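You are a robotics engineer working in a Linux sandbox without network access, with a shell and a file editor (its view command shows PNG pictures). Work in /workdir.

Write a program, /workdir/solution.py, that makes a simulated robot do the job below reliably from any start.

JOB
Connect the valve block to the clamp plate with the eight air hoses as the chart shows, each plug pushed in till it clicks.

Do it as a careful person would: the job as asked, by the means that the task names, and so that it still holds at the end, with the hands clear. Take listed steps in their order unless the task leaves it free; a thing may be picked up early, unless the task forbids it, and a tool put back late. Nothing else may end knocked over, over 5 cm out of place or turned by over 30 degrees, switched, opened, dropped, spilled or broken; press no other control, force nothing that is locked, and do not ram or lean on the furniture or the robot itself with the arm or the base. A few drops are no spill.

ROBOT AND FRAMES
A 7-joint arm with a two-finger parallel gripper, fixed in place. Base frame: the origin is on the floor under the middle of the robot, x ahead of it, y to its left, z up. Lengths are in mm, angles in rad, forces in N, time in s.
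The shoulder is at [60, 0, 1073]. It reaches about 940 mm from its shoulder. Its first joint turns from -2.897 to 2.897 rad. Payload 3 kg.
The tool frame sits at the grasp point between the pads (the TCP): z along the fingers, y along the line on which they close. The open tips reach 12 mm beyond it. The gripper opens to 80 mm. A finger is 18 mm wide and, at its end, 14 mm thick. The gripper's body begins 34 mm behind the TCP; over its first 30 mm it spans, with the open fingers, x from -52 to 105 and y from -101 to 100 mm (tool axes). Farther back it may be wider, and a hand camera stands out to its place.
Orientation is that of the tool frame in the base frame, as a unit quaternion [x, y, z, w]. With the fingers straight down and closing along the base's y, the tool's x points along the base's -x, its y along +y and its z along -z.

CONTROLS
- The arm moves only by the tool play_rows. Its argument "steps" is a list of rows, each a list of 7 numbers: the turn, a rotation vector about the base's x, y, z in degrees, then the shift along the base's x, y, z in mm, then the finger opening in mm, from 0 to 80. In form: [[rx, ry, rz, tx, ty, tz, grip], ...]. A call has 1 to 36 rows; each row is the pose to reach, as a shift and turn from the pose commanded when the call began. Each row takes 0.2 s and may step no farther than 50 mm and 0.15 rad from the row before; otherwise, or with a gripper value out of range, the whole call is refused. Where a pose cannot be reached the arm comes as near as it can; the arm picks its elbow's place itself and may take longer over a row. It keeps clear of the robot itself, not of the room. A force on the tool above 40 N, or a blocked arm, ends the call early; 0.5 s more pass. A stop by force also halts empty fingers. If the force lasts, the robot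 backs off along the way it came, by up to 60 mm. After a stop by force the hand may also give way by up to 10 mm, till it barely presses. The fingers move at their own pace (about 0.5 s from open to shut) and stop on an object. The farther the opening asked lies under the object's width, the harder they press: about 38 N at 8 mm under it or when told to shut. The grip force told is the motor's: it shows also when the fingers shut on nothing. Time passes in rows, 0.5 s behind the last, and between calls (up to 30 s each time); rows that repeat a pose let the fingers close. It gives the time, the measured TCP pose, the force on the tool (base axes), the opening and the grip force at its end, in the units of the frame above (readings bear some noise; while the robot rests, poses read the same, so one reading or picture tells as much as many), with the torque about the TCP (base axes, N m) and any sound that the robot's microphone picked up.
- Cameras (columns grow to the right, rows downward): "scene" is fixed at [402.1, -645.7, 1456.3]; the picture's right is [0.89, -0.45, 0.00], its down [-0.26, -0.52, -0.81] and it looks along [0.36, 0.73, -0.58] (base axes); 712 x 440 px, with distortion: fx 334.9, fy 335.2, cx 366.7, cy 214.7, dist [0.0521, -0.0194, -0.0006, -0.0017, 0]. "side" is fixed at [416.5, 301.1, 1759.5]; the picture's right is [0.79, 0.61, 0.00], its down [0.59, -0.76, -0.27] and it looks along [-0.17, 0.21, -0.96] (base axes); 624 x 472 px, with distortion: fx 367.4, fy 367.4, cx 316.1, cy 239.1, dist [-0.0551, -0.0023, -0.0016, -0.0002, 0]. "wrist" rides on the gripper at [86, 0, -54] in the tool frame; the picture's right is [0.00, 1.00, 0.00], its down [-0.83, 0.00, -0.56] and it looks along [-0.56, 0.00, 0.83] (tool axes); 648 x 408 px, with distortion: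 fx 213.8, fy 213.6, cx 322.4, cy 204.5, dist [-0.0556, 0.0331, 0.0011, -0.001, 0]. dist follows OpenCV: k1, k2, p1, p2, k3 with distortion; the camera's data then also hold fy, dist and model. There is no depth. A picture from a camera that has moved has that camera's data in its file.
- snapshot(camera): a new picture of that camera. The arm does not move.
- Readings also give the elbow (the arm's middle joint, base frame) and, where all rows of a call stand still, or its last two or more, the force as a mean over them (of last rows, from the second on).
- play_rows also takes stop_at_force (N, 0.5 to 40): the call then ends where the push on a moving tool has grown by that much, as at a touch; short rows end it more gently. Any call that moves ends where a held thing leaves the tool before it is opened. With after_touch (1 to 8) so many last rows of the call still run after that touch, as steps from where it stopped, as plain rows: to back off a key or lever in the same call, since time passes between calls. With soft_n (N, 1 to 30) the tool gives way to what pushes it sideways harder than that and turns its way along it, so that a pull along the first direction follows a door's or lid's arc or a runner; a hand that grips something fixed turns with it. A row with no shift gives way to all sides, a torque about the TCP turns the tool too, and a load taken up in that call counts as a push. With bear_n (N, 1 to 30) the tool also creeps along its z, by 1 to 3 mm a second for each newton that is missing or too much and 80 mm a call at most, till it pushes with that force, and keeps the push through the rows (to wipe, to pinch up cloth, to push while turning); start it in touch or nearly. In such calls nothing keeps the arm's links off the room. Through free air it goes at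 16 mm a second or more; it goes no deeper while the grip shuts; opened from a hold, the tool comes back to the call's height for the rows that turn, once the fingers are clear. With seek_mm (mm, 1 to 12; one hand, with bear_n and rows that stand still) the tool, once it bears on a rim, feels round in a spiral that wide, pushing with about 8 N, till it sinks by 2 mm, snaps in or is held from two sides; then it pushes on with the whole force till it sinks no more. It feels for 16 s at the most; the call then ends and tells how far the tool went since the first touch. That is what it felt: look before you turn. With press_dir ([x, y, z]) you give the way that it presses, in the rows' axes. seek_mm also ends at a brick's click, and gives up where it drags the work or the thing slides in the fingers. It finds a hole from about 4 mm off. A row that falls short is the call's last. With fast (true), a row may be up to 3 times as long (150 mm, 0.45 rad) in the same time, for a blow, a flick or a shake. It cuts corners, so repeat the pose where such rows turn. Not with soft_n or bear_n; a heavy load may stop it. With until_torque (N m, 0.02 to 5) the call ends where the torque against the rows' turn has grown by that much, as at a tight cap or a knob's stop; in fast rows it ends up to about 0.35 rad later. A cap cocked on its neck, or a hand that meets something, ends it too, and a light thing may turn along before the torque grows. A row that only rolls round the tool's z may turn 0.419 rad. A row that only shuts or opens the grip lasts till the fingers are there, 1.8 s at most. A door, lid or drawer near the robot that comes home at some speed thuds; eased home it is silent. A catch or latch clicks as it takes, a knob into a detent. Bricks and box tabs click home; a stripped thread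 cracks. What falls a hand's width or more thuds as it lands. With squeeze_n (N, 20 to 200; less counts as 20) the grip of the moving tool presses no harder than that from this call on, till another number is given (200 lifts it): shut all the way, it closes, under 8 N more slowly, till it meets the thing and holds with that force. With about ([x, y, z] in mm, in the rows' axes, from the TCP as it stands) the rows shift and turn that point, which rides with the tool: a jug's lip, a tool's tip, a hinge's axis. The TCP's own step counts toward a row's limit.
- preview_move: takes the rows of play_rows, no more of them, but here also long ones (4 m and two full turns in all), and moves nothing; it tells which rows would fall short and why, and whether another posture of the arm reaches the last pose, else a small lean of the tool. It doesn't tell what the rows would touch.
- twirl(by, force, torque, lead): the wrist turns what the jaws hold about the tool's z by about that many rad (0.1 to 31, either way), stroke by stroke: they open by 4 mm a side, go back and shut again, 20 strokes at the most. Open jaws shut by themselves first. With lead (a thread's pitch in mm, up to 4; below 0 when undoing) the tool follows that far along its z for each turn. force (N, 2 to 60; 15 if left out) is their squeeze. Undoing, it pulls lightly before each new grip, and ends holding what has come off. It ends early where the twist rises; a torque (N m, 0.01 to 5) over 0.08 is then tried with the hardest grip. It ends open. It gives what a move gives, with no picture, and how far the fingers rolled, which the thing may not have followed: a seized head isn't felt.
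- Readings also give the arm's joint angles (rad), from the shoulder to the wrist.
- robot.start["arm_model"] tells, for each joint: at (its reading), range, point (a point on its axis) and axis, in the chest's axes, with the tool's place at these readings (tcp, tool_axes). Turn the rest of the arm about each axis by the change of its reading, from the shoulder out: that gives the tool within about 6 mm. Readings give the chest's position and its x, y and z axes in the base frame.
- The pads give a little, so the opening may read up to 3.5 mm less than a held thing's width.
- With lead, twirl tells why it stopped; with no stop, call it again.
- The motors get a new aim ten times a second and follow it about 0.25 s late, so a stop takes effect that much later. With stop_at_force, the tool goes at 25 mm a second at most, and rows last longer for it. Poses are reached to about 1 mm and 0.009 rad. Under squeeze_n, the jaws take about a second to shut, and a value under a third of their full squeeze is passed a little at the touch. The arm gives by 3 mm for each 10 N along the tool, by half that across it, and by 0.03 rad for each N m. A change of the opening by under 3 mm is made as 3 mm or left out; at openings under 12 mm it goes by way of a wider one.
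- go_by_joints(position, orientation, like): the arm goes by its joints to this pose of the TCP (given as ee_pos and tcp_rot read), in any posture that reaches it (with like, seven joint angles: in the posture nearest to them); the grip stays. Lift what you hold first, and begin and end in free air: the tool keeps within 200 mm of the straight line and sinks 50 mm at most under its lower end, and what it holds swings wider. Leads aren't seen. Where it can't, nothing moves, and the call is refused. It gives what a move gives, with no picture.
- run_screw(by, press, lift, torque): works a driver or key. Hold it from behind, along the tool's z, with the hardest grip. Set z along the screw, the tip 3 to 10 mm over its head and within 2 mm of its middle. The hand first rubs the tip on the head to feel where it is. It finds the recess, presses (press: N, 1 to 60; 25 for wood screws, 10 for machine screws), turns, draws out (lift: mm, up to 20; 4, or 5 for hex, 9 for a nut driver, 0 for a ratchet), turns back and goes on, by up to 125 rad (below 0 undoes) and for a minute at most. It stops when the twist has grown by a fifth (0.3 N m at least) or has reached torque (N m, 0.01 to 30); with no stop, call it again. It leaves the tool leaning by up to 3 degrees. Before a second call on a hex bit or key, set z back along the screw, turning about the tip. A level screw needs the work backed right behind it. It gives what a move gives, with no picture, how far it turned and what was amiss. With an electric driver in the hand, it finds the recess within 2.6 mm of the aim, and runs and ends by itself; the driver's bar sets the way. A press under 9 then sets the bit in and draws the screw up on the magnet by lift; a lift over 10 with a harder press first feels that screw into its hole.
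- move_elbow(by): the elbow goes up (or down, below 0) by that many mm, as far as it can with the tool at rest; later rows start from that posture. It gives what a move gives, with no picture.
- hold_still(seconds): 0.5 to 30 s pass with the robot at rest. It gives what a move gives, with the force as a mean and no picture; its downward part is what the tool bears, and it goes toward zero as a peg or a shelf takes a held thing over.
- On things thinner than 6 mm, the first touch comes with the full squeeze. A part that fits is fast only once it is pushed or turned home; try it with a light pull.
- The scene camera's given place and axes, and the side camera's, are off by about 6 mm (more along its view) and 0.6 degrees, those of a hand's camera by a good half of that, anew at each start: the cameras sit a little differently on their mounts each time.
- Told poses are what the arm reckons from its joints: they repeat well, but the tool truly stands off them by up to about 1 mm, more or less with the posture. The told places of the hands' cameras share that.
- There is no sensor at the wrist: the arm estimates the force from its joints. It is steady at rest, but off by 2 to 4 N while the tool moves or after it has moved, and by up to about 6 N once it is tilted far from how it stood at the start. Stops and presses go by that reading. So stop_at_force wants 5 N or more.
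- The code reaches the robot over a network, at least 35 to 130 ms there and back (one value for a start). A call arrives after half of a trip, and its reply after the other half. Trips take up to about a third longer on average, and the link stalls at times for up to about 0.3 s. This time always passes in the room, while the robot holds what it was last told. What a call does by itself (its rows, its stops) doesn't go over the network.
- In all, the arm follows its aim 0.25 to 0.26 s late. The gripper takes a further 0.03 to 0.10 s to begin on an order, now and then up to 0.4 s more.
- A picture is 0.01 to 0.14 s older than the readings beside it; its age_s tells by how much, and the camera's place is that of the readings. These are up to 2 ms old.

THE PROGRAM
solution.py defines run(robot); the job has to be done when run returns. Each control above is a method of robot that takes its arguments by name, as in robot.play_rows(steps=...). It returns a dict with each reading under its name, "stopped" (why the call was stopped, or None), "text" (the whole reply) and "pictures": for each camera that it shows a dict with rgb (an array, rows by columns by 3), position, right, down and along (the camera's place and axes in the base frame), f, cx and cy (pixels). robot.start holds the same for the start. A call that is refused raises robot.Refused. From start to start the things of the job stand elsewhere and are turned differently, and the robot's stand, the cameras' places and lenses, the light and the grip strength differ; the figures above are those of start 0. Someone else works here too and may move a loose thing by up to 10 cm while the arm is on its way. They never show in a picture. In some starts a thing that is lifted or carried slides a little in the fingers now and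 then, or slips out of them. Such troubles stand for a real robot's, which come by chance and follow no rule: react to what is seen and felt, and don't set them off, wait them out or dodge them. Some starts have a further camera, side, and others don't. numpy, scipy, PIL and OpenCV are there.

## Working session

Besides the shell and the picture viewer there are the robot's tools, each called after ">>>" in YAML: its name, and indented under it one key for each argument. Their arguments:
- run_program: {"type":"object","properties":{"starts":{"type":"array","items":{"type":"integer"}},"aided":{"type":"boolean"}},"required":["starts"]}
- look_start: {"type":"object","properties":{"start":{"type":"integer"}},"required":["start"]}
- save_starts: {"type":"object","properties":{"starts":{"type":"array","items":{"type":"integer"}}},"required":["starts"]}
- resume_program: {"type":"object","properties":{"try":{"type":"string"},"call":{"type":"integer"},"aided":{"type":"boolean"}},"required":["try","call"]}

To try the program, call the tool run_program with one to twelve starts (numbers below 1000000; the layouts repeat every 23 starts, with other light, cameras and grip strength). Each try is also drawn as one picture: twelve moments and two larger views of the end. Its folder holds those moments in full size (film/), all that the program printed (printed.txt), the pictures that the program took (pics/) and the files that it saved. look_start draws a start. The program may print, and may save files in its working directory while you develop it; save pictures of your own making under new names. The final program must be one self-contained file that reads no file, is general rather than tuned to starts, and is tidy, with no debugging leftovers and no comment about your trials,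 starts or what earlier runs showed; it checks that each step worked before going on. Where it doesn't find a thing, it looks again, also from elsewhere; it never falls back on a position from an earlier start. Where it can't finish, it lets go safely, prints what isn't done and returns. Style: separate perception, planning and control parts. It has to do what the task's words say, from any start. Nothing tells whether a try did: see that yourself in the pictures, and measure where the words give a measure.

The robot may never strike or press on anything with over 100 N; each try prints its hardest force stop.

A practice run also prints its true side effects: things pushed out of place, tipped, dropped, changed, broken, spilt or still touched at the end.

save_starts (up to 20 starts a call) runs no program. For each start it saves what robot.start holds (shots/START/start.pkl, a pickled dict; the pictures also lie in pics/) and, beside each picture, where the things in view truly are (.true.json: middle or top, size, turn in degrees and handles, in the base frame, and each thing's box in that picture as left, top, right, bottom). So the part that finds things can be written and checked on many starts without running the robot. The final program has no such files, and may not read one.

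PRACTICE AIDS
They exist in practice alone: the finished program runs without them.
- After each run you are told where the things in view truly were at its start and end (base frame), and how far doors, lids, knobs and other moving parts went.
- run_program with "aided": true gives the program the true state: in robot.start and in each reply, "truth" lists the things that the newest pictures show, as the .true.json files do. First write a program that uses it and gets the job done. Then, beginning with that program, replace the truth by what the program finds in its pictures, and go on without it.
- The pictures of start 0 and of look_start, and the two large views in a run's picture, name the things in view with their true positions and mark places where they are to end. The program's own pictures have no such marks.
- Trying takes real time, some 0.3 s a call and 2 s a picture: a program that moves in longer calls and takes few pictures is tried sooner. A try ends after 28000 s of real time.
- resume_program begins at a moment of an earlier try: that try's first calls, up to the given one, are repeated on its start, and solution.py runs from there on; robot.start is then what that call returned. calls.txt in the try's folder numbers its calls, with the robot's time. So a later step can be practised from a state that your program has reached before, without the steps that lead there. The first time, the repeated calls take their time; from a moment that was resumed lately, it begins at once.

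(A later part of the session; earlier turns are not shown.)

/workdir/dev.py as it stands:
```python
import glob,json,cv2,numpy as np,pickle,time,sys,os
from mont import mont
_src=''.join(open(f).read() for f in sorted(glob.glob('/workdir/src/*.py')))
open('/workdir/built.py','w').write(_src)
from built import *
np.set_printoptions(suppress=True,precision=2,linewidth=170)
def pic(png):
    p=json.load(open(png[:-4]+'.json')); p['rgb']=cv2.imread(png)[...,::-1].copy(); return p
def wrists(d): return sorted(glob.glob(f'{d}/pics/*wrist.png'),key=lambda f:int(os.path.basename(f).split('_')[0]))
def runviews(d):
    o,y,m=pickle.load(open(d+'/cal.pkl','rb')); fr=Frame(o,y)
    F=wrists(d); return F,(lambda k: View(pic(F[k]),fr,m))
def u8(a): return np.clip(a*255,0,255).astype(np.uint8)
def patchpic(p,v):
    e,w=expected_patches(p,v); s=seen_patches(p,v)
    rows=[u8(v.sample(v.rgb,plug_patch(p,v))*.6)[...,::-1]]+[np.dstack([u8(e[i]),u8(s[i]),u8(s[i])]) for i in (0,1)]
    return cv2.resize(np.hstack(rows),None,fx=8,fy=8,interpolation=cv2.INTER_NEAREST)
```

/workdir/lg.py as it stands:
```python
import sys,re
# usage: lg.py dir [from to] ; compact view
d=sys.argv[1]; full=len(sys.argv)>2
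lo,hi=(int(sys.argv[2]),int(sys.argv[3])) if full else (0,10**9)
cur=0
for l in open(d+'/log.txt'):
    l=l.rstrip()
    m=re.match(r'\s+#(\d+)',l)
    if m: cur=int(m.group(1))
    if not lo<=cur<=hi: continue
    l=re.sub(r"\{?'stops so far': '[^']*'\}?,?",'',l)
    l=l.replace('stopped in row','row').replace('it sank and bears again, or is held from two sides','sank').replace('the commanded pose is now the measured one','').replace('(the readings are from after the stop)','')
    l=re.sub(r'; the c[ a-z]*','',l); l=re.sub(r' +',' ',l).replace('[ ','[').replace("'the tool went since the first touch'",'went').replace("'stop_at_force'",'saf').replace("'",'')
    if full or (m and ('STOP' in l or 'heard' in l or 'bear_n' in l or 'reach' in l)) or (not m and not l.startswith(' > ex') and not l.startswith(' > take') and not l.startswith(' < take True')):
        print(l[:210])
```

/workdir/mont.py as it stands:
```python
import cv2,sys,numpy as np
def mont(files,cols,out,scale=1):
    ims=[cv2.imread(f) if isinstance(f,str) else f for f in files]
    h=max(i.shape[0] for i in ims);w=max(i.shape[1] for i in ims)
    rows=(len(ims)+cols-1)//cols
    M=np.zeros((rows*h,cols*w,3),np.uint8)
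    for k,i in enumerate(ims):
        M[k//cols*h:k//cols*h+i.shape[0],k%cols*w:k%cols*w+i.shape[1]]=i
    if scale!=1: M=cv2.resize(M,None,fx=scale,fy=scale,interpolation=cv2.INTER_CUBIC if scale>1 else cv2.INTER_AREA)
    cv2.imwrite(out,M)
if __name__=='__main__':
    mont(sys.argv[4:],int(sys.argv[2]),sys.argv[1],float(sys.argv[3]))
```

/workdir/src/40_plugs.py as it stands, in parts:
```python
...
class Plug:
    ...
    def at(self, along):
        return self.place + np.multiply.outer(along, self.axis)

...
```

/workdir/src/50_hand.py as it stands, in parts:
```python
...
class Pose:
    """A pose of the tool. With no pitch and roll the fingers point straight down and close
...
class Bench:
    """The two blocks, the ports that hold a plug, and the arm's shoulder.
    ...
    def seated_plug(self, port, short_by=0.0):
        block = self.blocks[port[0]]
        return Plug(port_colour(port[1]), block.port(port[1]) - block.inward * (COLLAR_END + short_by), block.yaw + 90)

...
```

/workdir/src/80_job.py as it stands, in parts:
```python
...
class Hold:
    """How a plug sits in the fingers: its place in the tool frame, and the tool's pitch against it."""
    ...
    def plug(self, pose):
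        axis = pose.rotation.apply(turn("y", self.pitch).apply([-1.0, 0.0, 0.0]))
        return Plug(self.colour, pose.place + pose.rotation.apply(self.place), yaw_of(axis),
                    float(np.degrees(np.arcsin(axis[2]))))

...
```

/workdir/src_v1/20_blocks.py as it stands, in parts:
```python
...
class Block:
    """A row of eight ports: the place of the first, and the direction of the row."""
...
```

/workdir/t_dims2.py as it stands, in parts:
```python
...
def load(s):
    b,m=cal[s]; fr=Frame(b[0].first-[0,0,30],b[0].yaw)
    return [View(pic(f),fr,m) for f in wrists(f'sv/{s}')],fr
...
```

```bash
cd /workdir && cat > sm.py <<'EOF'
import sys,re
# one line per round
for d in sys.argv[1:]:
    print('==',d); cur=None; out=[]; ins=False
    try: L=open(d+'/log.txt').read().splitlines()
    except Exception as e: print(e); continue
    for l in L:
        l=re.sub(r' +',' ',l).replace('[ ','[')
        m=re.match(r'SURVEY call (\d+) pic (\d+) .*seated (.*)',l)
        if m: out.append(f"{m[1]}/p{m[2]} n{m[3].count('(')}"); continue
        if not out: continue
        if l.startswith('TASK'):
            m=re.match(r'TASK \[<(\w) \[(\S+) (\S+) .*? y(\S+) .*m(\S+)>, \[(\d), (\d)',l); out[-1]+=f' {m[1]}({float(m[2]):.0f},{float(m[3]):.0f},{m[4]}){m[5][1:]}>{m[6]}{m[7]}' if m else ' none'
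        elif l.startswith(' < examine'):
            m=re.match(r' < examine \[<\w \[\S+ \S+ (\S+?) ?\] y\S+ p(\S+) ',l); out[-1]+=' UNSEEN' if not m else (f' z{m[1]}p{m[2]}' if float(m[2]) or float(m[1])>7.6 else '')
        elif l.startswith(' gaps'):
            m=re.match(r' gaps \[(\S+) (\S+?) ?\].*crossed (\w)',l); out[-1]+=f' g{float(m[1]):.0f},{float(m[2]):.0f}'+' X'*(m[3]=='T')
        elif l.startswith(' > take'):
            m=re.search(r' s(\S+) c\S+ ?(\[.*?\])?,',l); out[-1]+=f' s{m[1]}{m[2] or ""}'
        elif l.startswith(' < take F'): out[-1]+=' MISS'
        elif l.startswith(' > shift'): out[-1]+=' shift'
        elif l.startswith(' > rake'): out[-1]+=' rake'
        elif l.startswith(' < check_hold None'): out[-1]+=' NOHOLD'
        elif l.startswith(' > insert'): ins=0
        elif l.startswith(' < insert'): out[-1]+=f' {"OK" if "True" in l else "FAIL"}{ins-4}'
        elif l.startswith('NOTE'): out[-1]+=' {'+l[5:]+'}'
        elif l.startswith(' #'):
            if 'pic' not in l[:14]: ins+=1
            if 'left the tool' in l: out[-1]+=' SLIP'
            m=re.search(r'limit at (\d+) N',l)
            if m: out[-1]+=f' STOP{m[1]}'
            m=re.search(r"'heard': '([^']*)",l)
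            if m and m[1]!='snap': out[-1]+=' ~'+m[1]
            if 'reach' in l: out[-1]+=' REACH'
    print('\n'.join(out))
EOF
python3 sm.py runs/018_start{16,0,29,43}; ls runs/018_start16 | grep -v 'map_\|state_'
```

```text
== runs/018_start16
20/p10 n0 y(73,-62,182).91>01 g23,38 s0 OK4
41/p14 n1 y(455,-61,21).84>13 g38,24 s0 OK4
62/p18 n2 b(25,-96,180).95>00 g12,34 s0 OK4
83/p22 n3 b(439,-99,6).95>12 g38,13 s0 OK4
104/p26 n4 y(533,-124,-1).79>17 g38,13 s0 OK4
125/p30 n5 y(129,-145,175).94>05 g2,9 s0[29. 9.] SLIP
140/p33 n5 y(140,-161,175).94>05 g2,24 s0[20. 0.] OK4
164/p37 n6 b(535,-152,0).94>16 g38,12 s0 OK3
184/p41 n7 b(106,-176,177).96>04 g4,38 s0[-14. -14.] OK4
207/p45 n8 y(533,-180,0).75>11 g38,13 s0 FAIL8 FAIL8 OK4
256/p51 n9 y(-47,-179,169).93>03 g38,38 s0 OK4
277/p55 n10 b(25,-208,178).95>02 g12,38 s0 OK3
297/p59 n11 b(470,-213,3).95>10 g38,11 s0[7. 7.] OK5
321/p63 n12 y(533,-236,-1).78>15 g38,16 s0 OK4
342/p67 n13 y(92,-252,187).94>07 g20,38 s0 OK4
363/p71 n14 b(537,-266,2).95>14 g38,38 s0 OK5
385/p75 n15 b(72,-272,189).96>06 g38,38 s0 OK4
406/p79 n16
== runs/018_start0
20/p10 n0 y(9,-79,181).88>01 g24,38 s0 FAIL8 FAIL8 OK4
69/p16 n1 y(455,-86,19).83>13 g15,9 s0[-20. -0.] MISS
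81/p19 n1 y(454,-87,21).83>13 g18,10 s0[-20. -0.] OK4
104/p23 n2 b(9,-119,183).95>00 g18,38 s0 OK3
124/p27 n3 b(438,-107,7).94>12 g33,34 s0 OK3
144/p31 n4 y(125,-206,217).83>05 z13.3p-0.7 g38,38 s0 OK6
167/p35 n5 y(593,-22,24).92>17 z7.5p3.3 g38,38 rake
177/p38 n5 y(597,-64,22).92>17 g38,38 shift s-50
192/p41 n5 y(592,-103,12).92>17 g38,38 s0 FAIL0 FAIL0 FAIL0
224/p47 n5 y(573,-74,38).91>17 g38,38 s-4 FAIL8 FAIL0 NOHOLD
260/p53 n5 y(579,-86,33).89>17 z7.5p4.3 g38,38 shift s8
274/p56 n5 y(589,-99,25).90>17 z7.5p2.9 g38,38 shift s-8
288/p59 n5 y(597,-113,18).90>17 g38,38 s0 FAIL0 FAIL0 NOHOLD
315/p65 n5 y(580,-45,35).91>17 UNSEEN
319/p67 n5 y(583,-21,35).90>17 z7.5p2.2 g38,38 shift s-74
334/p70 n5 y(570,-97,29).90>17 g38,38 s0 OK6
357/p74 n6 b(24,-152,177).95>04 g12,38 s0 OK3
377/p78 n7 b(557,-145,11).95>16 g38,20 s0 OK3
397/p82 n8 y(25,-181,180).79>03 g12,38 s0 OK3
417/p86 n9 y(496,-114,218).65>11 z10.5p-20.5 g2,2 s4[16. 16.] MISS
429/p89 n9 y(499,-134,23).87>11 g12,38 s0 MISS
439/p92 n9 y(498,-134,23).89>11 g12,38 s0 OK4
460/p96 n10 b(24,-210,181).95>02 g11,38 s0[-7. -7.] OK5
484/p100 n11 b(468,-206,5).94>10 g38,17 s0 OK4
505/p104 n12 y(534,-236,-1).81>15 z7.8p3.2 g38,14 s0 OK7
529/p108 n13 y(94,-241,183).81>07 z9.2p-1.5 g20,38 s0 OK4
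550/p112 n14
== runs/018_start29
20/p10 n0 y(17,-30,179).90>01 g38,38 rake
30/p13 n0 y(20,-68,191).91>01 g13,38 s0 OK4
51/p17 n1 y(455,-50,23).82>13 g38,35 s-7 OK4
72/p21 n2 b(534,-96,-1).93>12 g38,12 s-4 OK4
93/p25 n3 b(-36,-113,183).93>00 g38,38 s0 OK5
115/p29 n4 y(25,-124,176).88>05 g13,18 s0 OK4
136/p33 n5 y(581,-85,21).91>17 g38,38 s0 FAIL0 FAIL0 FAIL0
169/p39 n5 y(590,-139,7).91>17 g38,38 s0 FAIL0 FAIL0 FAIL0
201/p45 n5 y(585,-136,9).91>17 g38,38 s0 FAIL0 FAIL0 FAIL0
233/p51 n5 y(573,-80,33).90>17 g38,38 s-4 FAIL0 FAIL0 FAIL0
266/p57 n5 y(578,-110,27).90>17 g38,38 s0 FAIL0 FAIL0 FAIL0
299/p63 n5 y(568,-87,39).91>17 g38,38 shift s-26
314/p66 n5 y(578,-98,26).88>17 g38,38 shift s-26
329/p69 n5 y(586,-111,18).91>17 z7.5p2.1 g38,38 shift s-50
344/p72 n5 y(591,-126,16).91>17 g38,38 shift s-8
359/p75 n5 y(587,-103,20).92>17 g38,38 s0 FAIL0 FAIL0 REACH FAIL0 REACH
392/p81 n5 y(561,-70,39).86>17 z8.4p4.0 g38,38 shift s-26
407/p84 n5 y(571,-74,31).89>17 g38,38 shift s-26
422/p87 n5 y(561,-90,29).90>17 g38,38 s0 FAIL0 FAIL0 FAIL0
455/p93 n5 y(590,-111,19).89>17 g38,38 shift s-26
470/p96 n5 y(595,-123,14).91>17 g38,38 s0 FAIL0 FAIL0 FAIL-2
501/p102 n5 y(570,-60,34).91>17 g38,38 shift s-38
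516/p105 n5 y(569,-91,30).91>17 g38,38 shift s-44
531/p108 n5 y(578,-102,24).92>17 g38,38 shift s-26
546/p111 n5 y(585,-114,19).91>17 g38,38 shift s-50
561/p114 n5 y(590,-128,16).91>17 g38,38 shift s-38
576/p117 n5
== runs/018_start43
20/p10 n0 y(66,-27,178).92>01 g38,38 rake
30/p13 n0 y(65,-68,184).90>01 g10,38 s4[-8. -8.] MISS
41/p16 n0 y(572,-37,-1).77>13 g38,10 rake
51/p19 n0 y(570,-67,-7).76>13 g38,4 s0[-20. -0.] MISS
63/p22 n0 b(88,-90,184).94>00 g22,22 s0 OK4
84/p26 n1 b(423,-114,14).94>12 g38,2 s0[-20. -0.] OK4
108/p30 n2 y(62,-59,183).92>01 g38,38 s0 OK4
129/p34 n3 y(471,-83,10).80>13 g38,38 s0 OK4
150/p38 n4 y(24,-125,181).92>05 g12,17 s0 SLIP
163/p41 n4 y(532,-135,0).75>17 g38,2 shift s-92 MISS
175/p44 n4 b(535,-152,-2).90>16 g2,12
182/p47 n4 b(25,-157,182).94>04 g8,17 shift s-26
196/p50 n4 b(-35,-159,184).95>04 g38,38 s0 OK7
220/p54 n5 b(545,-157,7).95>16 g5,6 shift s-38 MISS
230/p57 n5 b(545,-158,8).95>16 g6,6
237/p60 n5 b(545,-158,7).95>16 g7,6
244/p63 n5 b(545,-158,8).95>16 g7,6
251/p66 n5 b(545,-158,7).95>16 g7,6
258/p69 n5 b(545,-158,8).95>16 g7,6
265/p72 n5 b(545,-158,7).95>16 g7,6
272/p75 n5 y(26,-181,180).92>05 g14,38 s-7 OK3
292/p79 n6 y(572,-172,13).89>17 g4,38 shift s-50
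307/p82 n6 y(578,-198,4).89>17 g36,26 s0 OK4
328/p86 n7 b(545,-156,9).95>16 g4,38 shift s-68
342/p89 n7 b(549,-181,3).95>16 g30,24 s0 OK5
364/p93 n8 y(25,-124,180).85>03 g38,16 s0 OK6
387/p97 n9
cal.pkl
calls.txt
film
film.png
log.txt
pics
printed.txt
solution.py
```

```bash
cd /workdir && python3 -c "
from mont import mont
import glob
fs=[]
for s in (16,0,29,43):
    F=sorted(glob.glob(f'runs/018_start{s}/map_*.jpg')); fs+=[F[len(F)//2],F[-1]]
mont(fs,2,'v/m.png',0.85)"
```

```text
(no output)
```

View /workdir/v/m.png

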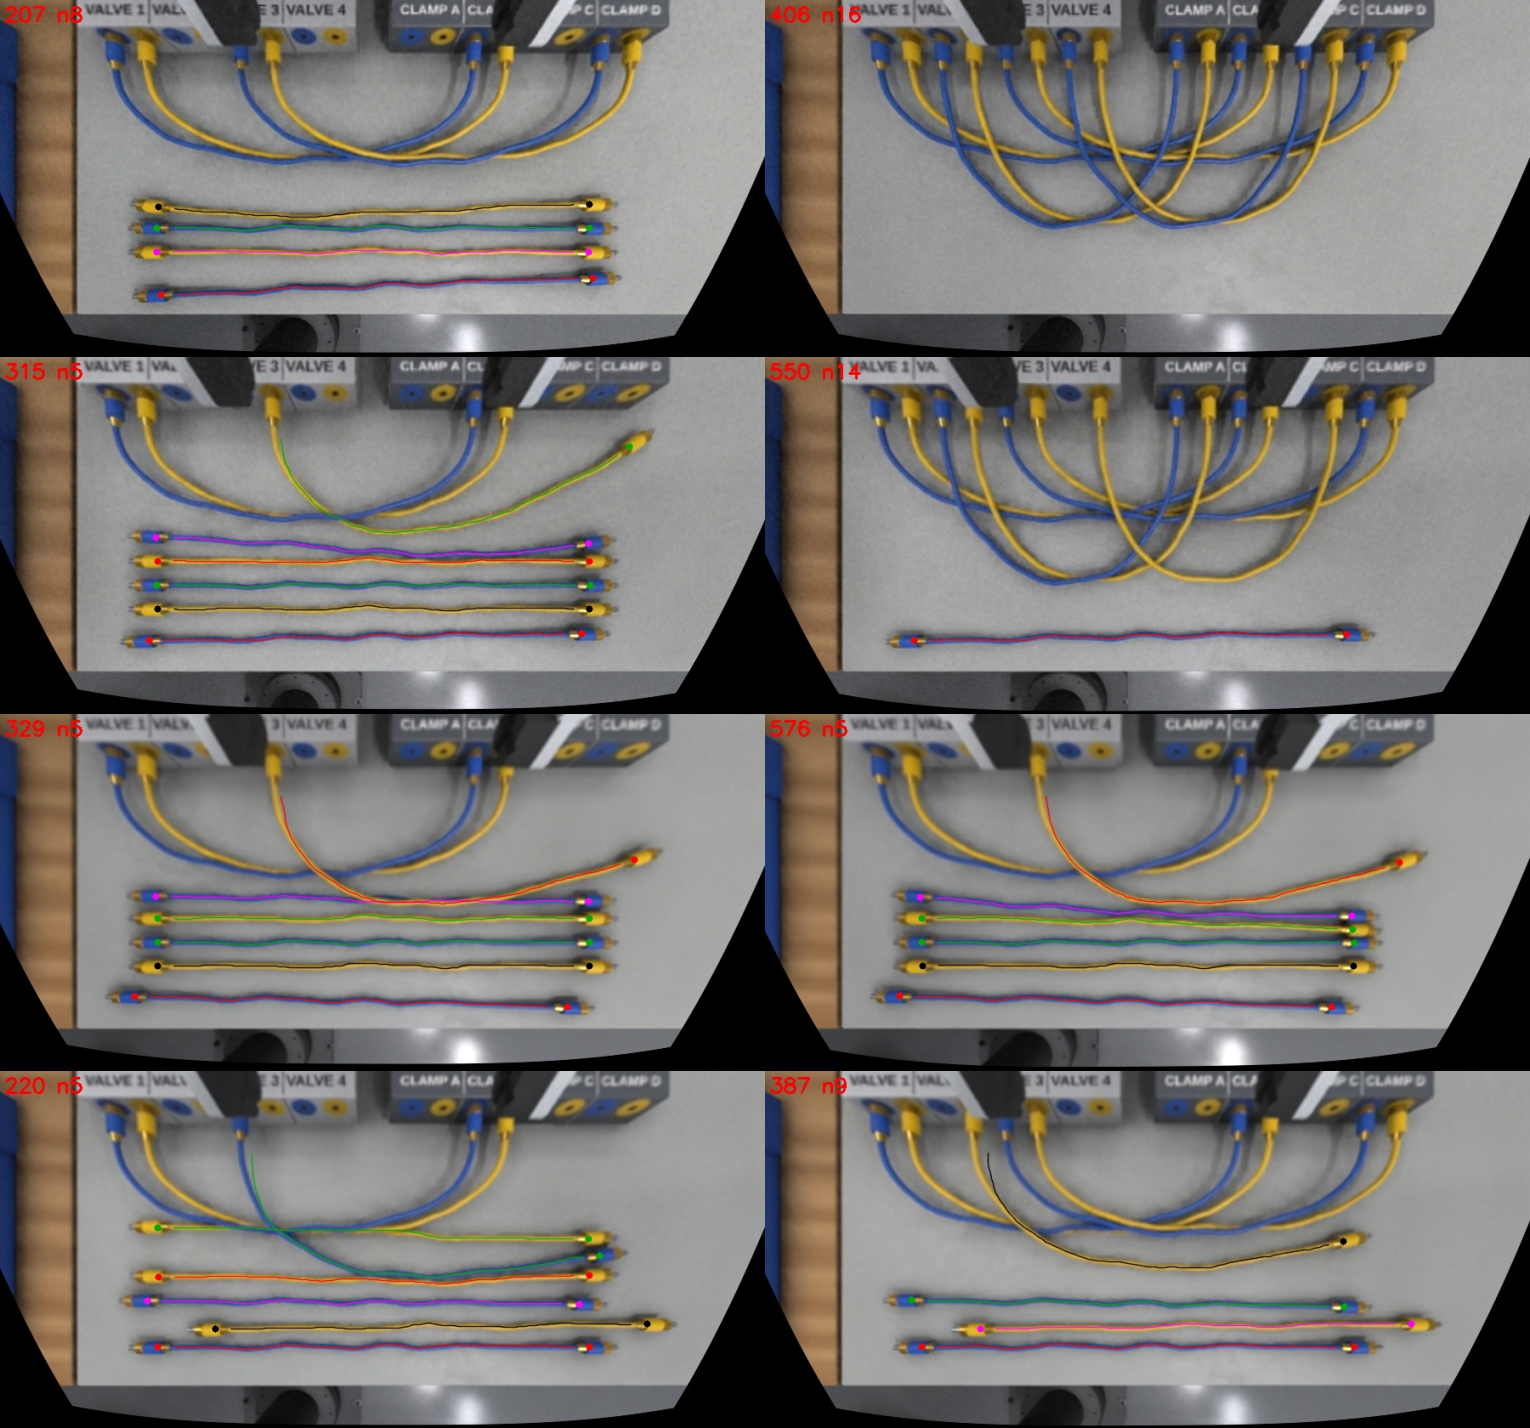

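```bash
cd /workdir && python3 lg.py runs/018_start29 140 160 | grep -v pic; python3 lg.py runs/018_start0 196 212 | grep -v pic; python3 lg.py runs/018_start0 28 62 | grep -v pic | cut -c1-150
```

```text
 < examine [<y [580. -85.2 7.5] y22 p0.0 m0.94>, _]
 gaps [37.5 37.5] [37.5 37.5] crossed False
 > plug_in [Grasp([577.1 -86.8 16.4] y21.7 p20.0 r3.0) o24.0 s0 c3.0 , <y [580. -85.2 7.5] y22 p0.0 m0.94>, [1, 7], 0.0]
 > take [Grasp([577.1 -86.8 16.4] y21.7 p20.0 r3.0) o24.0 s0 c3.0 , <y [580. -85.2 7.5] y22 p0.0 m0.94>]
 #141 283s n15 ([531.3 -129. 81.6] y101.6 p4.4 r1.9) F [-0. -1. -0.] o 24.0 0.1
 #142 287s n15 ([569.8 -91. 40.8] y21.7 p19.7 r2.9) F [-1. 1. -1.] o 24.0 0.1
 #143 289s n7 ([577.1 -86.6 15.9] y21.7 p19.7 r2.9) F [-1. 0. -1.] o 24.0 0.1 {saf: 10.0}
 #144 290s n2 ([577.1 -86.6 15.8] y21.7 p19.7 r2.9) F [-1. 0. -1.] o 13.7 27.6
 < take True
 #145 294s n15 ([557.9 -63.5 72.6] y90.1 p19.6 r-0.1) F [-2. 0. -1.] o 13.8 27.5
 < check_hold Hold [5.1 -0. 6.6] p26.8 [Hold [-0.2 -0. 8.9] p19.7]
 > insert [Hold [5.1 -0. 6.6] p26.8, ([555.7 -33.7 37.9] y90.0 p26.8 r-16.0), [1, 7], 4.0]
 #147 296s n4 ([555.9 -39.5 56.3] y90.2 p26.5 r-16.0) F [-2. 0. -2.] o 13.8 27.8
 #148 298s n5 ([556. -33.7 37.5] y90.0 p26.5 r-16.0) F [-1. -3. -2.] o 13.8 27.7 {saf: 12.0}
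 #149 307s n2 ([555.5 -28.4 34.7] y90.0 p26.1 r-16.0) F [-0. -2. -3.] o 13.7 27.7 {bear_n: 9.0, seek_mm: 4.0} STOP row 2: sank{went: [-0.8, 5.2, -2.9]}
 #150 308s n2 ([555.5 -28.4 34.7] y90.0 p26.1 r-16.0) F [-1. -1. -3.] o 13.7 28.5
 < insert False
 #151 311s n9 ([557.8 -63.7 72.6] y90.0 p19.8 r0.1) F [-1. 1. -1.] o 13.7 28.1
 < check_hold Hold [6.7 -0. 5.5] p27.0 [Hold [5.1 -0. 6.6] p26.8]
 > insert [Hold [6.7 -0. 5.5] p27.0, ([555.9 -31.4 39. ] y90.0 p24.0 r-16.0), [1, 7], 6.0]
 #153 312s n4 ([555.7 -37.4 57.3] y90.0 p24.2 r-15.9) F [-1. -0. -2.] o 13.7 28.1
 #154 314s n5 ([556.3 -33.3 38.5] y89.8 p24.2 r-15.8) F [-0. -5. -2.] o 13.7 27.7 {saf: 12.0}
 #155 320s n2 ([555.1 -27.9 35.6] y90.0 p24.1 r-16.5) F [-0. -3. -2.] o 13.7 28.1 {bear_n: 9.0, seek_mm: 6.0} STOP row 2: sank{went: [-1.3, 5.5, -3.0]}
 #156 321s n2 ([555.1 -27.9 35.6] y90.0 p24.1 r-16.5) F [-1. -2. -2.] o 13.7 28.2
 < insert False
 #157 324s n9 ([558. -63.5 71.3] y90.2 p19.5 r0.1) F [-1. 1. -1.] o 13.7 27.8
 < check_hold Hold [6.8 0. 4.8] p27.3 [Hold [6.7 -0. 5.5] p27.0]
 > insert [Hold [6.8 0. 4.8] p27.3, ([555.9 -31.8 35.7] y90.0 p30.3 r-16.0), [1, 7], 6.0]
 #159 326s n4 ([556.3 -37.4 53.1] y89.9 p29.9 r-15.7) F [-1. 1. -2.] o 13.7 27.9
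 #160 327s n5 ([556.1 -34. 34.5] y89.7 p30.0 r-16.1) F [-1. -5. -2.] o 13.7 27.9 {saf: 12.0}
 < examine [<y [591.1 -101.9 7.5] y12 p0.0 m0.90>, _]
 gaps [37.5 37.5] [37.5 37.5] crossed False
 > plug_in [Grasp([588.4 -102.5 15.2] y12.2 p20.0 r0.0) o24.0 s0 c0.0 , <y [591.1 -101.9 7.5] y12 p0.0 m0.90>, [1, 7], 0.0]
 > take [Grasp([588.4 -102.5 15.2] y12.2 p20.0 r0.0) o24.0 s0 c0.0 , <y [591.1 -101.9 7.5] y12 p0.0 m0.90>]
 #197 439s n11 ([579.9 -104. 39.2] y12.1 p19.9 r0.2) F [2. -0. 1.] o 23.9 0.0
 #198 441s n7 ([588.7 -103. 14.3] y12.1 p19.9 r0.2) F [1. -2. 0.] o 23.9 0.0 {saf: 10.0}
 #199 442s n2 ([588.7 -103. 14.5] y12.1 p20.1 r0.2) F [1. -2. 0.] o 13.9 38.3
 < take True
 #200 446s n17 ([558.4 -63.3 71.5] y89.8 p20.3 r0.3) F [1. -1. 1.] o 13.9 37.7
 < check_hold Hold [3.1 0. 5.2] p26.3 [Hold [0.1 0. 7.5] p20.1]
 > insert [Hold [3.1 0. 5.2] p26.3, ([557.7 -34.8 36.1] y90.0 p26.3 r-2.0), [1, 7], 4.0]
 #202 448s n3 ([558.3 -40.8 53. ] y89.9 p26.4 r-1.9) F [-0. -2. 1.] o 13.9 37.6
 #203 450s n5 ([558.4 -34.6 35.1] y89.9 p26.4 r-1.9) F [-1. -0. 0.] o 13.7 38.0 {saf: 12.0}
 #204 461s n2 ([558.1 -29.9 31.2] y90.6 p25.5 r-1.6) F [2. -5. 1.] o 13.7 38.6 {bear_n: 9.0, seek_mm: 4.0} STOP row 2: sank{went: [-0.6, 4.2, -3.6]}
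 #205 462s n2 ([558.1 -29.9 31.2] y90.6 p25.5 r-1.6) F [2. -3. 1.] o 13.7 37.9
 < insert False
 #206 464s n9 ([558.2 -62.2 71.8] y90.2 p19.8 r-0.1) F [0. -1. 1.] o 13.7 37.6
 < check_hold Hold [4.4 0. 4.1] p26.7 [Hold [3.1 0. 5.2] p26.3]
 > insert [Hold [4.4 0. 4.1] p26.7, ([557.7 -32.8 37.1] y90.0 p23.7 r-2.0), [1, 7], 6.0]
 #208 466s n3 ([558.5 -38.8 54.7] y90.0 p23.7 r-1.9) F [-0. -2. -0.] o 13.7 37.7
 #209 468s n5 ([558.4 -33.6 36.3] y90.1 p23.7 r-1.8) F [-0. -7. 1.] o 13.7 37.8 {saf: 12.0}
 #210 477s n2 ([558.2 -29.5 31.3] y90.8 p23.7 r-1.7) F [3. -2. 0.] o 13.7 37.8 {bear_n: 9.0, seek_mm: 6.0} STOP row 2: sank{went: [-0.1, 4.0, -4.8]}
 #211 478s n2 ([558.2 -29.5 31.3] y90.8 p23.7 r-1.7) F [3. -1. 1.] o 13.7 37.7
 < insert False
 #212 481s n10 ([558.2 -63.2 72.2] y89.8 p20.1 r0.3) F [-1. -2. -0.] o 13.7 37.7
 #28 48s n19 ([33.9 -60.5 71.5] y90.1 p-0.1 r-0.2) F [1. -2. -0.] o 13.9 37.8
 < check_hold Hold [-1.4 0. 6.4] p-0.5 [Hold [0. -0. 6.6] p0.1]
 > insert [Hold [-1.4 0. 6.4] p-0.5, ([34. -36.3 36.5] y90.0 p-0.5 r0.0), [0, 1], 4.0]
 #30 50s n3 ([34.4 -42.9 53.9] y90.3 p-0.6 r0.0) F [0. -1. 2.] o 13.9 37.9
 #31 52s n5 ([34. -36.7 35.9] y90.3 p-0.9 r0.1) F [2. -3. 0.] o 13.9 38.1 {saf: 12.0}
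 #32 70s n2 ([34.2 -23.5 37.9] y90.1 p-1.1 r-0.6) F [-1. -8. -1.] o 13.9 38.5 {bear_n: 9.0, seek_mm: 4.0} {went: [-0.2, 4.3, 1.4]}
 #33 71s n3 ([34.2 -23.5 38. ] y90.1 p-1.2 r-0.6) F [0. -13. 0.] o 13.9 37.8
 #34 72s n3 ([34.1 -23.4 38. ] y90.1 p-1.3 r-0.6) F [1. -17. 2.] o 13.9 38.0
 #35 74s n3 ([34.1 -22.7 38.1] y90.1 p-1.5 r-0.7) F [1. -23. 4.] o 13.9 37.6
 #36 75s n3 ([34.1 -22.6 38.1] y90.0 p-1.6 r-0.6) F [2. -24. 3.] o 13.9 37.5
 #37 76s n3 ([34.1 -22.5 38.2] y90.0 p-1.9 r-0.7) F [2. -30. 3.] o 13.9 38.3
 #38 77s n3 ([34.1 -22.5 38.2] y90.0 p-1.9 r-0.7) F [2. -29. 1.] o 13.9 38.2
 #39 78s n3 ([34.1 -22.5 38.2] y90.0 p-2.0 r-0.7) F [2. -32. 2.] o 13.9 38.4
 #40 80s n3 ([34.1 -22.5 38.2] y90.0 p-2.0 r-0.7) F [2. -32. 2.] o 13.9 38.0
 #41 81s n3 ([34.1 -22.5 38.1] y90.1 p-1.9 r-0.8) F [-1. -6. -3.] o 13.9 37.6
 < insert False
 #42 84s n10 ([36.3 -58.1 74.3] y89.6 p0.2 r-0.2) F [3. -1. -1.] o 13.9 38.1
 < check_hold Hold [-1.1 0. 6.7] p4.1 [Hold [-1.4 0. 6.4] p-0.5]
 > insert [Hold [-1.1 0. 6.7] p4.1, ([34. -36.2 38.2] y90.0 p1.1 r0.0), [0, 1], 6.0]
 #44 85s n3 ([34. -42.3 55.9] y90.0 p1.2 r0.1) F [3. -1. 0.] o 13.7 38.2
 #45 87s n5 ([34.4 -35.7 37.8] y90.0 p1.1 r0.1) F [1. -2. 0.] o 13.7 37.8 {saf: 12.0}
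 #46 104s n2 ([34.1 -23.3 38. ] y90.1 p0.6 r-1.6) F [4. -16. 3.] o 13.9 37.7 {bear_n: 9.0, seek_mm: 6.0} {went: [-0.1, 4.2, -0.1]}
 #47 106s n3 ([34.1 -23.3 38. ] y90.3 p0.8 r-1.6) F [3. -11. -0.] o 13.9 38.2
 #48 107s n3 ([34.2 -23.2 38.1] y90.3 p0.6 r-1.5) F [2. -17. 2.] o 13.9 37.7
 #49 108s n3 ([34.2 -22.8 38.1] y90.3 p0.5 r-1.6) F [1. -20. 3.] o 13.9 37.7
 #50 110s n3 ([34.3 -22. 38. ] y90.3 p0.3 r-1.6) F [2. -27. 3.] o 13.9 38.2
 #51 111s n3 ([34.3 -22. 38. ] y90.3 p0.3 r-1.6) F [2. -27. 3.] o 13.9 38.3
 #52 112s n3 ([34.4 -21.9 38.1] y90.3 p0.2 r-1.6) F [3. -30. 3.] o 13.9 37.5
 #53 113s n3 ([34.3 -21.9 38.1] y90.3 p-0.0 r-1.6) F [2. -32. 2.] o 13.9 37.8
 #54 114s n3 ([34.3 -21.8 38.1] y90.3 p-0.0 r-1.6) F [2. -32. 2.] o 13.9 38.2
 #55 116s n2 ([34.4 -21.8 38.1] y90.4 p-0.0 r-1.8) F [3. -17. 4.] o 13.9 37.9
 < insert False
 #56 118s n10 ([35.6 -55.4 72.7] y90.0 p0.6 r-0.2) F [0. -1. 0.] o 13.7 38.4
 < check_hold Hold [-1.2 0. 6.7] p7.5 [Hold [-1.1 0. 6.7] p4.1]
 > insert [Hold [-1.2 0. 6.7] p7.5, ([34. -37.4 34.8] y90.0 p10.5 r0.0), [0, 1], 6.0]
 #58 120s n3 ([33.9 -43.9 52.8] y90.0 p10.5 r0.1) F [0. -3. 1.] o 13.7 38.3
 #59 121s n5 ([34.1 -37.3 35.2] y90.1 p10.4 r0.2) F [3. -4. 0.] o 13.7 38.0 {saf: 12.0}
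 #60 130s n2 ([34.5 -25.6 38.1] y90.2 p9.2 r-0.4) F [1. 0. 2.] o 13.9 38.6 {bear_n: 9.0, seek_mm: 6.0} STOP row 2: sank{went: [0.3, 2.9, 3.6]}
 #61 131s n3 ([34.5 -25.5 38.2] y90.2 p9.0 r-0.4) F [1. -7. 3.] o 13.9 38.0
 #62 132s n3 ([34.6 -24.3 38.3] y90.2 p8.8 r-0.5) F [4. -13. 4.] o 13.9 38.2
```

```bash
cd /workdir && cat > t_ins.py <<'EOF'
from dev import *
import re
def poseof(l):
    m=re.search(r'\(\[(.*?)\] y(\S+) p(\S+) r([^)]+)\)',l); return Pose(np.array(m[1].split(),float),float(m[2]),float(m[3]),float(m[4]))
def holds(l): return [Hold('',np.array(a.split(),float),float(b)) for a,b in re.findall(r'Hold \[(.*?)\] p([-\d.]+)',l)]
for d in sys.argv[1:]:
    st=pickle.load(open(glob.glob(d+'/state_*')[0],'rb')); B=Bench([Block(*b) for b in st['blocks']],st['shoulder'])
    L=open(d+'/log.txt').read().splitlines(); first=False
    for i,l in enumerate(L):
        if '> plug_in' in l: first=True; port=tuple(map(int,re.search(r'\[(\d), (\d)\]',l).groups()))
        if 'check_hold' in l and first and len(holds(l))==2:
            seen,H=holds(l); first=False
            if H.pitch>12: continue
            j=next(k for k in range(i,len(L)) if 'seek_mm' in L[k]); e=next(k for k in range(j,len(L)) if '< insert' in L[k])
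            T=lambda k:int(re.search(r' (\d+)s',L[k])[1])
            off=lambda k:(H.plug(poseof(L[k])).at(30)-B.seated_plug(port).at(30)).round(1)
            print(d[-2:],port,'dh',(seen.place-H.place)[[0,2]].round(1),round(seen.pitch-H.pitch,1),f'{T(j)-T(j-1)}s',off(j),re.search(r"touch': (\[.*?\])",L[j])[1],'end',off(e-2)[1],L[e][11:15],e-j-2)
EOF
python3 t_ins.py runs/018_start{16,0,43} | tr -s ' '
```

```text
Traceback (most recent call last):
  File "/workdir/t_ins.py", line 17, in <module>
    print(d[-2:],port,'dh',(seen.place-H.place)[[0,2]].round(1),round(seen.pitch-H.pitch,1),f'{T(j)-T(j-1)}s',off(j),re.search(r"touch': (\[.*?\])",L[j])[1],'end',off(e-2)[1],L[e][11:15],e-j-2)
                                                                                                                     ~~~~~~~~~~~~~~~~~~~~~~~~~~~~~~~~~~~~^^^
TypeError: 'NoneType' object is not subscriptable
```

```bash
cd /workdir && sed -i 's/re.search(r"touch.: (\\\[.\*?\\\])",L\[j\])\[1\]/re.findall(r"\\[[^[]*\\]",L[j])[-1]/' t_ins.py && python3 t_ins.py runs/018_start{16,0,43} | tr -s ' '
```

```text
16 (0, 1) dh [-2.6 0.1] -0.9 18s [-0.8 -5.7 -2. ] [-1.1, 4.9, -1.1] end -0.3 True 4
16 (1, 3) dh [-0.2 0. ] -1.3 10s [-0.7 -4.3 -0.6] [0.4, 4.9, 0.2] end 0.9 True 4
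16 (0, 0) dh [-2.7 0.1] -0.5 6s [-0.4 -6.4 0.5] [-1.0, 6.6, 2.5] end -0.9 True 4
16 (1, 2) dh [-0.7 -0.1] -0.1 5s [-0.8 -4.3 0.9] [-1.1, 6.8, 2.4] end 0.8 True 4
16 (1, 7) dh [ 0. -0.4] 1.3 5s [-0.7 -4. -0.2] [-1.3, 6.7, 0.4] end 1.2 True 4
16 (0, 5) dh [-0.3 -0.1] 0.4 4s [-0.7 -3.8 0.4] [-0.8, 6.8, 0.9] end 1.4 True 4
16 (1, 6) dh [-1.4 -0.2] -0.6 6s [-0.5 -4.3 0. ] [-1.0, 6.9, 1.7] end -0.0 True 3
16 (0, 4) dh [ 0.2 -0.2] -0.7 4s [-0.8 -3.7 -0.5] [0.0, 6.0, 0.4] end 1.7 True 4
16 (1, 1) dh [-0.2 -0.3] -0.9 5s [-0.7 -4.5 0.7] [-1.1, 6.3, 2.5] end -2.9 Fals 8
16 (0, 3) dh [-3.3 -0.1] -2.1 4s [-0.7 -6.3 -0.6] [-0.3, 6.2, 0.4] end -1.1 True 4
16 (0, 2) dh [-2.5 -0.1] -2.1 10s [-0.5 -5.4 0.1] [0.5, 4.8, 1.3] end -1.2 True 3
16 (1, 0) dh [ 0.2 -0.3] -0.3 6s [-0.6 -3.4 -0.1] [-1.3, 6.7, 1.7] end 2.4 True 5
16 (1, 5) dh [ 0.6 -0.3] 0.2 2s [-0.6 -4.5 0. ] [-0.4, 5.5, 0.2] end 1.4 True 4
16 (0, 7) dh [-2.9 -0.1] -1.8 5s [-0.8 -7.6 1. ] [-0.8, 5.5, 3.2] end -0.9 True 4
16 (1, 4) dh [-0.6 -0.3] -3.4 5s [-0.8 -3.9 -1.2] [-1.7, 6.8, 1.7] end 1.4 True 5
16 (0, 6) dh [-2.6 -0.2] -0.5 10s [-0.4 -6.1 0. ] [0.7, 4.8, 0.5] end -0.6 True 4
t0 (0, 1) dh [-1.4 -0.2] -0.6 18s [ 0.2 -5.1 0.7] [-0.2, 4.3, 1.4] end -4.3 Fals 8
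t0 (1, 3) dh [-0.3 -0.3] 0.4 3s [ 0.1 -4.2 -0. ] [-0.1, 5.6, 0.3] end 1.1 True 4
t0 (0, 0) dh [-1.7 0. ] -0.5 18s [ 0.3 -4.7 0.8] [0.0, 5.2, 1.2] end -0.7 True 3
t0 (1, 2) dh [-2. -0.2] -0.2 10s [ 0.3 -4.9 -0.1] [0.4, 3.9, 0.9] end -0.9 True 3
t0 (0, 5) dh [-2.6 0. ] -1.6 18s [ 0.2 -5.2 0.3] [-0.2, 4.3, 1.5] end -0.0 True 6
t0 (0, 4) dh [-1.7 0. ] -0.4 11s [ 0.1 -5.4 -0.4] [0.2, 4.0, 0.3] end -1.4 True 3
t0 (0, 3) dh [-1.2 0. ] -1.0 5s [ 0.2 -4.6 -0.3] [-0.1, 6.1, 0.8] end -0.6 True 3
t0 (1, 1) dh [-1.1 0. ] -1.5 3s [ 0. -5.4 -0.8] [0.0, 5.6, 0.6] end -0.0 True 4
t0 (0, 2) dh [-0.5 0. ] -0.5 9s [ 0.3 -4.9 -1.8] [0.1, 3.6, -0.1] end 0.2 True 5
t0 (1, 0) dh [-1.3 -0.1] -2.0 4s [ 0. -6. -1.3] [0.1, 5.8, 0.5] end -0.7 True 4
t0 (1, 5) dh [-0.3 -0.3] 5.6 4s [-0.1 -5.6 1.4] [-0.5, 6.4, -0.4] end -0.0 True 7
t0 (0, 7) dh [-0.5 0.2] 0.2 3s [ 0.4 -6.2 0.8] [0.0, 6.3, 0.8] end -1.0 True 4
43 (0, 0) dh [-1.4 -0.1] -2.4 6s [-1.1 -4.9 -0.7] [-0.9, 6.5, 2.7] end -0.4 True 4
43 (1, 2) dh [ 3.7 -0.1] 1.0 4s [-1.3 0.5 0. ] [-0.6, 6.1, 0.5] end 5.9 True 4
43 (0, 1) dh [-1.1 0.2] 0.6 11s [-1. -4.5 -0.5] [0.5, 4.8, -0.3] end 0.4 True 4
43 (1, 3) dh [ 0.2 -0.2] -0.8 5s [-1.1 -3.9 -0. ] [-1.7, 6.5, 1.8] end 1.6 True 4
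43 (0, 4) dh [-2.3 0.1] -0.5 18s [-1. -4.3 1.5] [-0.3, 4.9, 1.8] end 1.3 True 7
43 (0, 5) dh [-2. 0.3] -2.8 4s [-1.1 -5.3 -1.5] [-0.9, 6.4, 0.7] end -0.5 True 3
43 (1, 7) dh [ 0.6 -0.4] 0.3 4s [-1.5 -4.3 0.1] [-1.8, 6.1, 1.9] end 1.9 True 4
43 (1, 6) dh [ 0.5 -0.2] -0.9 5s [-1.2 -3.4 -0.1] [-2.0, 6.5, 1.5] end 1.8 True 5
43 (0, 3) dh [-1.8 0. ] -0.8 18s [-1.2 -3.8 0.5] [-0.1, 5.1, 1.5] end 1.4 True 6
```

```bash
cd /workdir && python3 lg.py runs/018_start16 211 252 | grep -v pic | cut -c1-135 | sed 's/ o 1[34].*3[678].[0-9]//'; python3 lg.py runs/018_start16 18 38 | grep -v pic | tail -8 | cut -c1-135
```

```text
 < examine [<y [533.8 -179.5 7.5] y0 p0.0 m0.88>, _]
 gaps [37.5 13. ] [37.5 14. ] crossed False
 > plug_in [Grasp([533.8 -177.1 13. ] y0.2 p0.0 r0.0) o19.2 s0 c4.0 , <y [533.8 -179.5 7.5] y0 p0.0 m0.88>, [1, 1], 0.0]
 > take [Grasp([533.8 -177.1 13. ] y0.2 p0.0 r0.0) o19.2 s0 c4.0 , <y [533.8 -179.5 7.5] y0 p0.0 m0.88>]
 #212 394s n4 ([533.8 -176.4 39.1] y0.1 p-0.0 r-0.2) F [-1. -1. 2.] o 19.0 0.1
 #213 396s n7 ([533.4 -177.1 13.2] y0.1 p-0.0 r-0.3) F [-2. 1. 2.] o 19.0 0.0 {saf: 10.0}
 #214 398s n2 ([533.3 -177.1 13.1] y0.1 p-0.0 r-0.3) F [-2. 1. 2.]
 < take True
 #215 402s n19 ([353.8 -60.2 71.5] y89.8 p-0.2 r-0.0) F [-1. 1. 1.]
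 < check_hold Hold [-0.7 -0. 5.3] p-0.9 [Hold [-0.5 -0. 5.6] p-0.0]
 > insert [Hold [-0.7 -0. 5.3] p-0.9, ([353.9 -35.8 35.3] y90.1 p-0.9 r0.0), [1, 1], 4.0]
 #217 403s n3 ([354.2 -41.7 53.1] y89.8 p-1.1 r-0.1) F [-2. 1. 1.]
 #218 405s n5 ([353.6 -35.1 34.9] y89.8 p-1.1 r-0.1) F [0. -1. 1.] {saf: 12.0}
 #219 410s n2 ([353.4 -23.4 37.3] y90.3 p-1.9 r0.1) F [-0. -1. -1.] {bear_n: 9.0, seek_mm: 4.0} STOP row 2: sank{went: [-1.
 #220 412s n3 ([353.4 -23.4 37.3] y90.3 p-2.0 r0.2) F [-2. -9. 3.]
 #221 413s n3 ([353.4 -22.9 37. ] y90.3 p-2.3 r0.2) F [-2. -15. 3.]
 #222 414s n3 ([353.3 -22.2 37. ] y90.2 p-2.4 r0.2) F [-1. -19. 4.]
 #223 415s n3 ([353.3 -21.7 37. ] y90.2 p-2.6 r0.2) F [-1. -23. 4.]
 #224 416s n3 ([353.2 -21.8 37. ] y90.1 p-2.7 r0.2) F [-3. -27. 4.]
 #225 417s n3 ([353.2 -21.8 37. ] y90.1 p-2.7 r0.2) F [-1. -27. 4.]
 #226 418s n3 ([353.2 -21.7 37. ] y90.0 p-2.9 r0.3) F [-0. -30. 3.]
 #227 420s n3 ([353.1 -21.7 37. ] y90.0 p-2.9 r0.3) F [-0. -30. 3.]
 #228 421s n3 ([353.1 -21.7 37. ] y89.8 p-3.0 r0.2) F [-0. -2. -0.]
 < insert False
 #229 423s n9 ([353.8 -60.6 71.4] y89.8 p-0.3 r0.2) F [-0. 1. 1.]
 < check_hold Hold [-0.1 -0. 5.1] p-0.6 [Hold [-0.7 -0. 5.3] p-0.9]
 > insert [Hold [-0.1 -0. 5.1] p-0.6, ([353.9 -34.9 36.7] y90.1 p-3.6 r0.0), [1, 1], 6.0]
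 #231 424s n3 ([354.2 -41.1 54. ] y89.9 p-3.6 r0.1) F [-2. -1. 1.]
 #232 426s n5 ([353.9 -35.5 35.7] y89.9 p-3.6 r0.1) F [-1. -0. 1.] {saf: 12.0}
 #233 430s n2 ([353.4 -23.7 37.5] y90.2 p-4.1 r0.3) F [-2. -2. -0.] {bear_n: 9.0, seek_mm: 6.0} STOP row 2: sank{went: [-0.
 #234 431s n3 ([353.4 -23.6 37.6] y90.2 p-4.2 r0.2) F [-3. -9. 1.]
 #235 433s n3 ([353.4 -23.4 37.6] y90.2 p-4.4 r0.3) F [-4. -15. 3.]
 #236 434s n3 ([353.4 -23.3 37.7] y90.2 p-4.5 r0.3) F [-2. -20. 4.]
 #237 435s n3 ([353.4 -23.2 37.7] y90.2 p-4.7 r0.3) F [-2. -22. 3.]
 #238 436s n3 ([353.4 -23.1 37.7] y90.2 p-4.8 r0.4) F [-4. -27. 4.]
 #239 437s n3 ([353.4 -23. 37.8] y90.1 p-5.0 r0.3) F [-2. -26. 1.]
 #240 438s n3 ([353.4 -23. 37.8] y90.1 p-5.0 r0.3) F [-0. -26. 1.]
 #241 440s n3 ([353.4 -22.8 37.7] y90.1 p-5.1 r0.4) F [-3. -32. 3.]
 #242 441s n3 ([353.3 -22.8 37.7] y89.9 p-5.1 r0.2) F [-2. -2. -1.]
 < insert False
 #243 443s n10 ([354.1 -60.3 72.3] y90.2 p0.0 r0.2) F [-1. 1. 0.]
 < check_hold Hold [-0.2 -0. 4.9] p-2.0 [Hold [-0.1 -0. 5.1] p-0.6]
 > insert [Hold [-0.2 -0. 4.9] p-2.0, ([353.9 -35.4 33.3] y90.1 p1.0 r0.0), [1, 1], 6.0]
 #245 445s n3 ([354.1 -41.3 51.7] y90.0 p0.9 r-0.2) F [-2. 0. -0.]
 #246 446s n5 ([353.9 -35.2 33.5] y90.0 p0.9 r-0.2) F [-1. -1. 1.] {saf: 12.0}
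 #247 452s n2 ([353.6 -23.3 35.2] y90.2 p0.6 r0.5) F [-1. -2. 0.] {bear_n: 9.0, seek_mm: 6.0} STOP row 2: sank{went: [-0.8,
 #248 453s n3 ([353.6 -23.3 35.3] y90.2 p0.5 r0.5) F [-2. -9. 2.]
 #249 454s n3 ([353.6 -22.8 35.3] y90.2 p0.3 r0.6) F [-3. -15. 4.]
 #250 455s n3 ([353.3 -22.4 35.1] y90.2 p0.1 r0.6) F [-2. -17. 3.]
 #251 456s n3 ([353.3 -18.2 35.3] y90.0 p0.1 r0.6) F [-0. -12. 1.] {heard: snap}
 #252 457s n2 ([353.3 -18.2 35.3] y90.0 p0.1 r0.6) F [-1. -2. 2.]
 < insert True
 #32 68s n2 ([32.4 -23.7 36. ] y88.1 p-2.9 r1.0) F [-0. -4. -3.] o 13.7 36.9 {bear_n: 9.0, seek_mm: 4.0} {went: [-1.1, 4.9, -1.1]}
 #33 69s n3 ([32.4 -23.6 36. ] y88.1 p-2.9 r1.0) F [-1. -10. 0.] o 13.7 37.4
 #34 70s n3 ([32.4 -23.2 36. ] y88.1 p-2.9 r1.0) F [-0. -14. 2.] o 13.7 37.1
 #35 71s n3 ([32.5 -22.3 35.9] y88.2 p-3.0 r1.0) F [-1. -18. 4.] o 13.6 37.1
 #36 72s n3 ([32.7 -18.3 36.1] y88.2 p-3.0 r1.0) F [-1. -12. -1.] o 13.6 37.3 {heard: snap}
 #37 73s n2 ([32.7 -18.3 36.1] y88.3 p-3.0 r1.0) F [-1. -7. -3.] o 13.6 36.8
 < insert True
 #38 75s n2 ([32.7 -18.3 36.2] y88.3 p-3.0 r1.0) F [-1. 0. 1.] o 20.6 0.0
```

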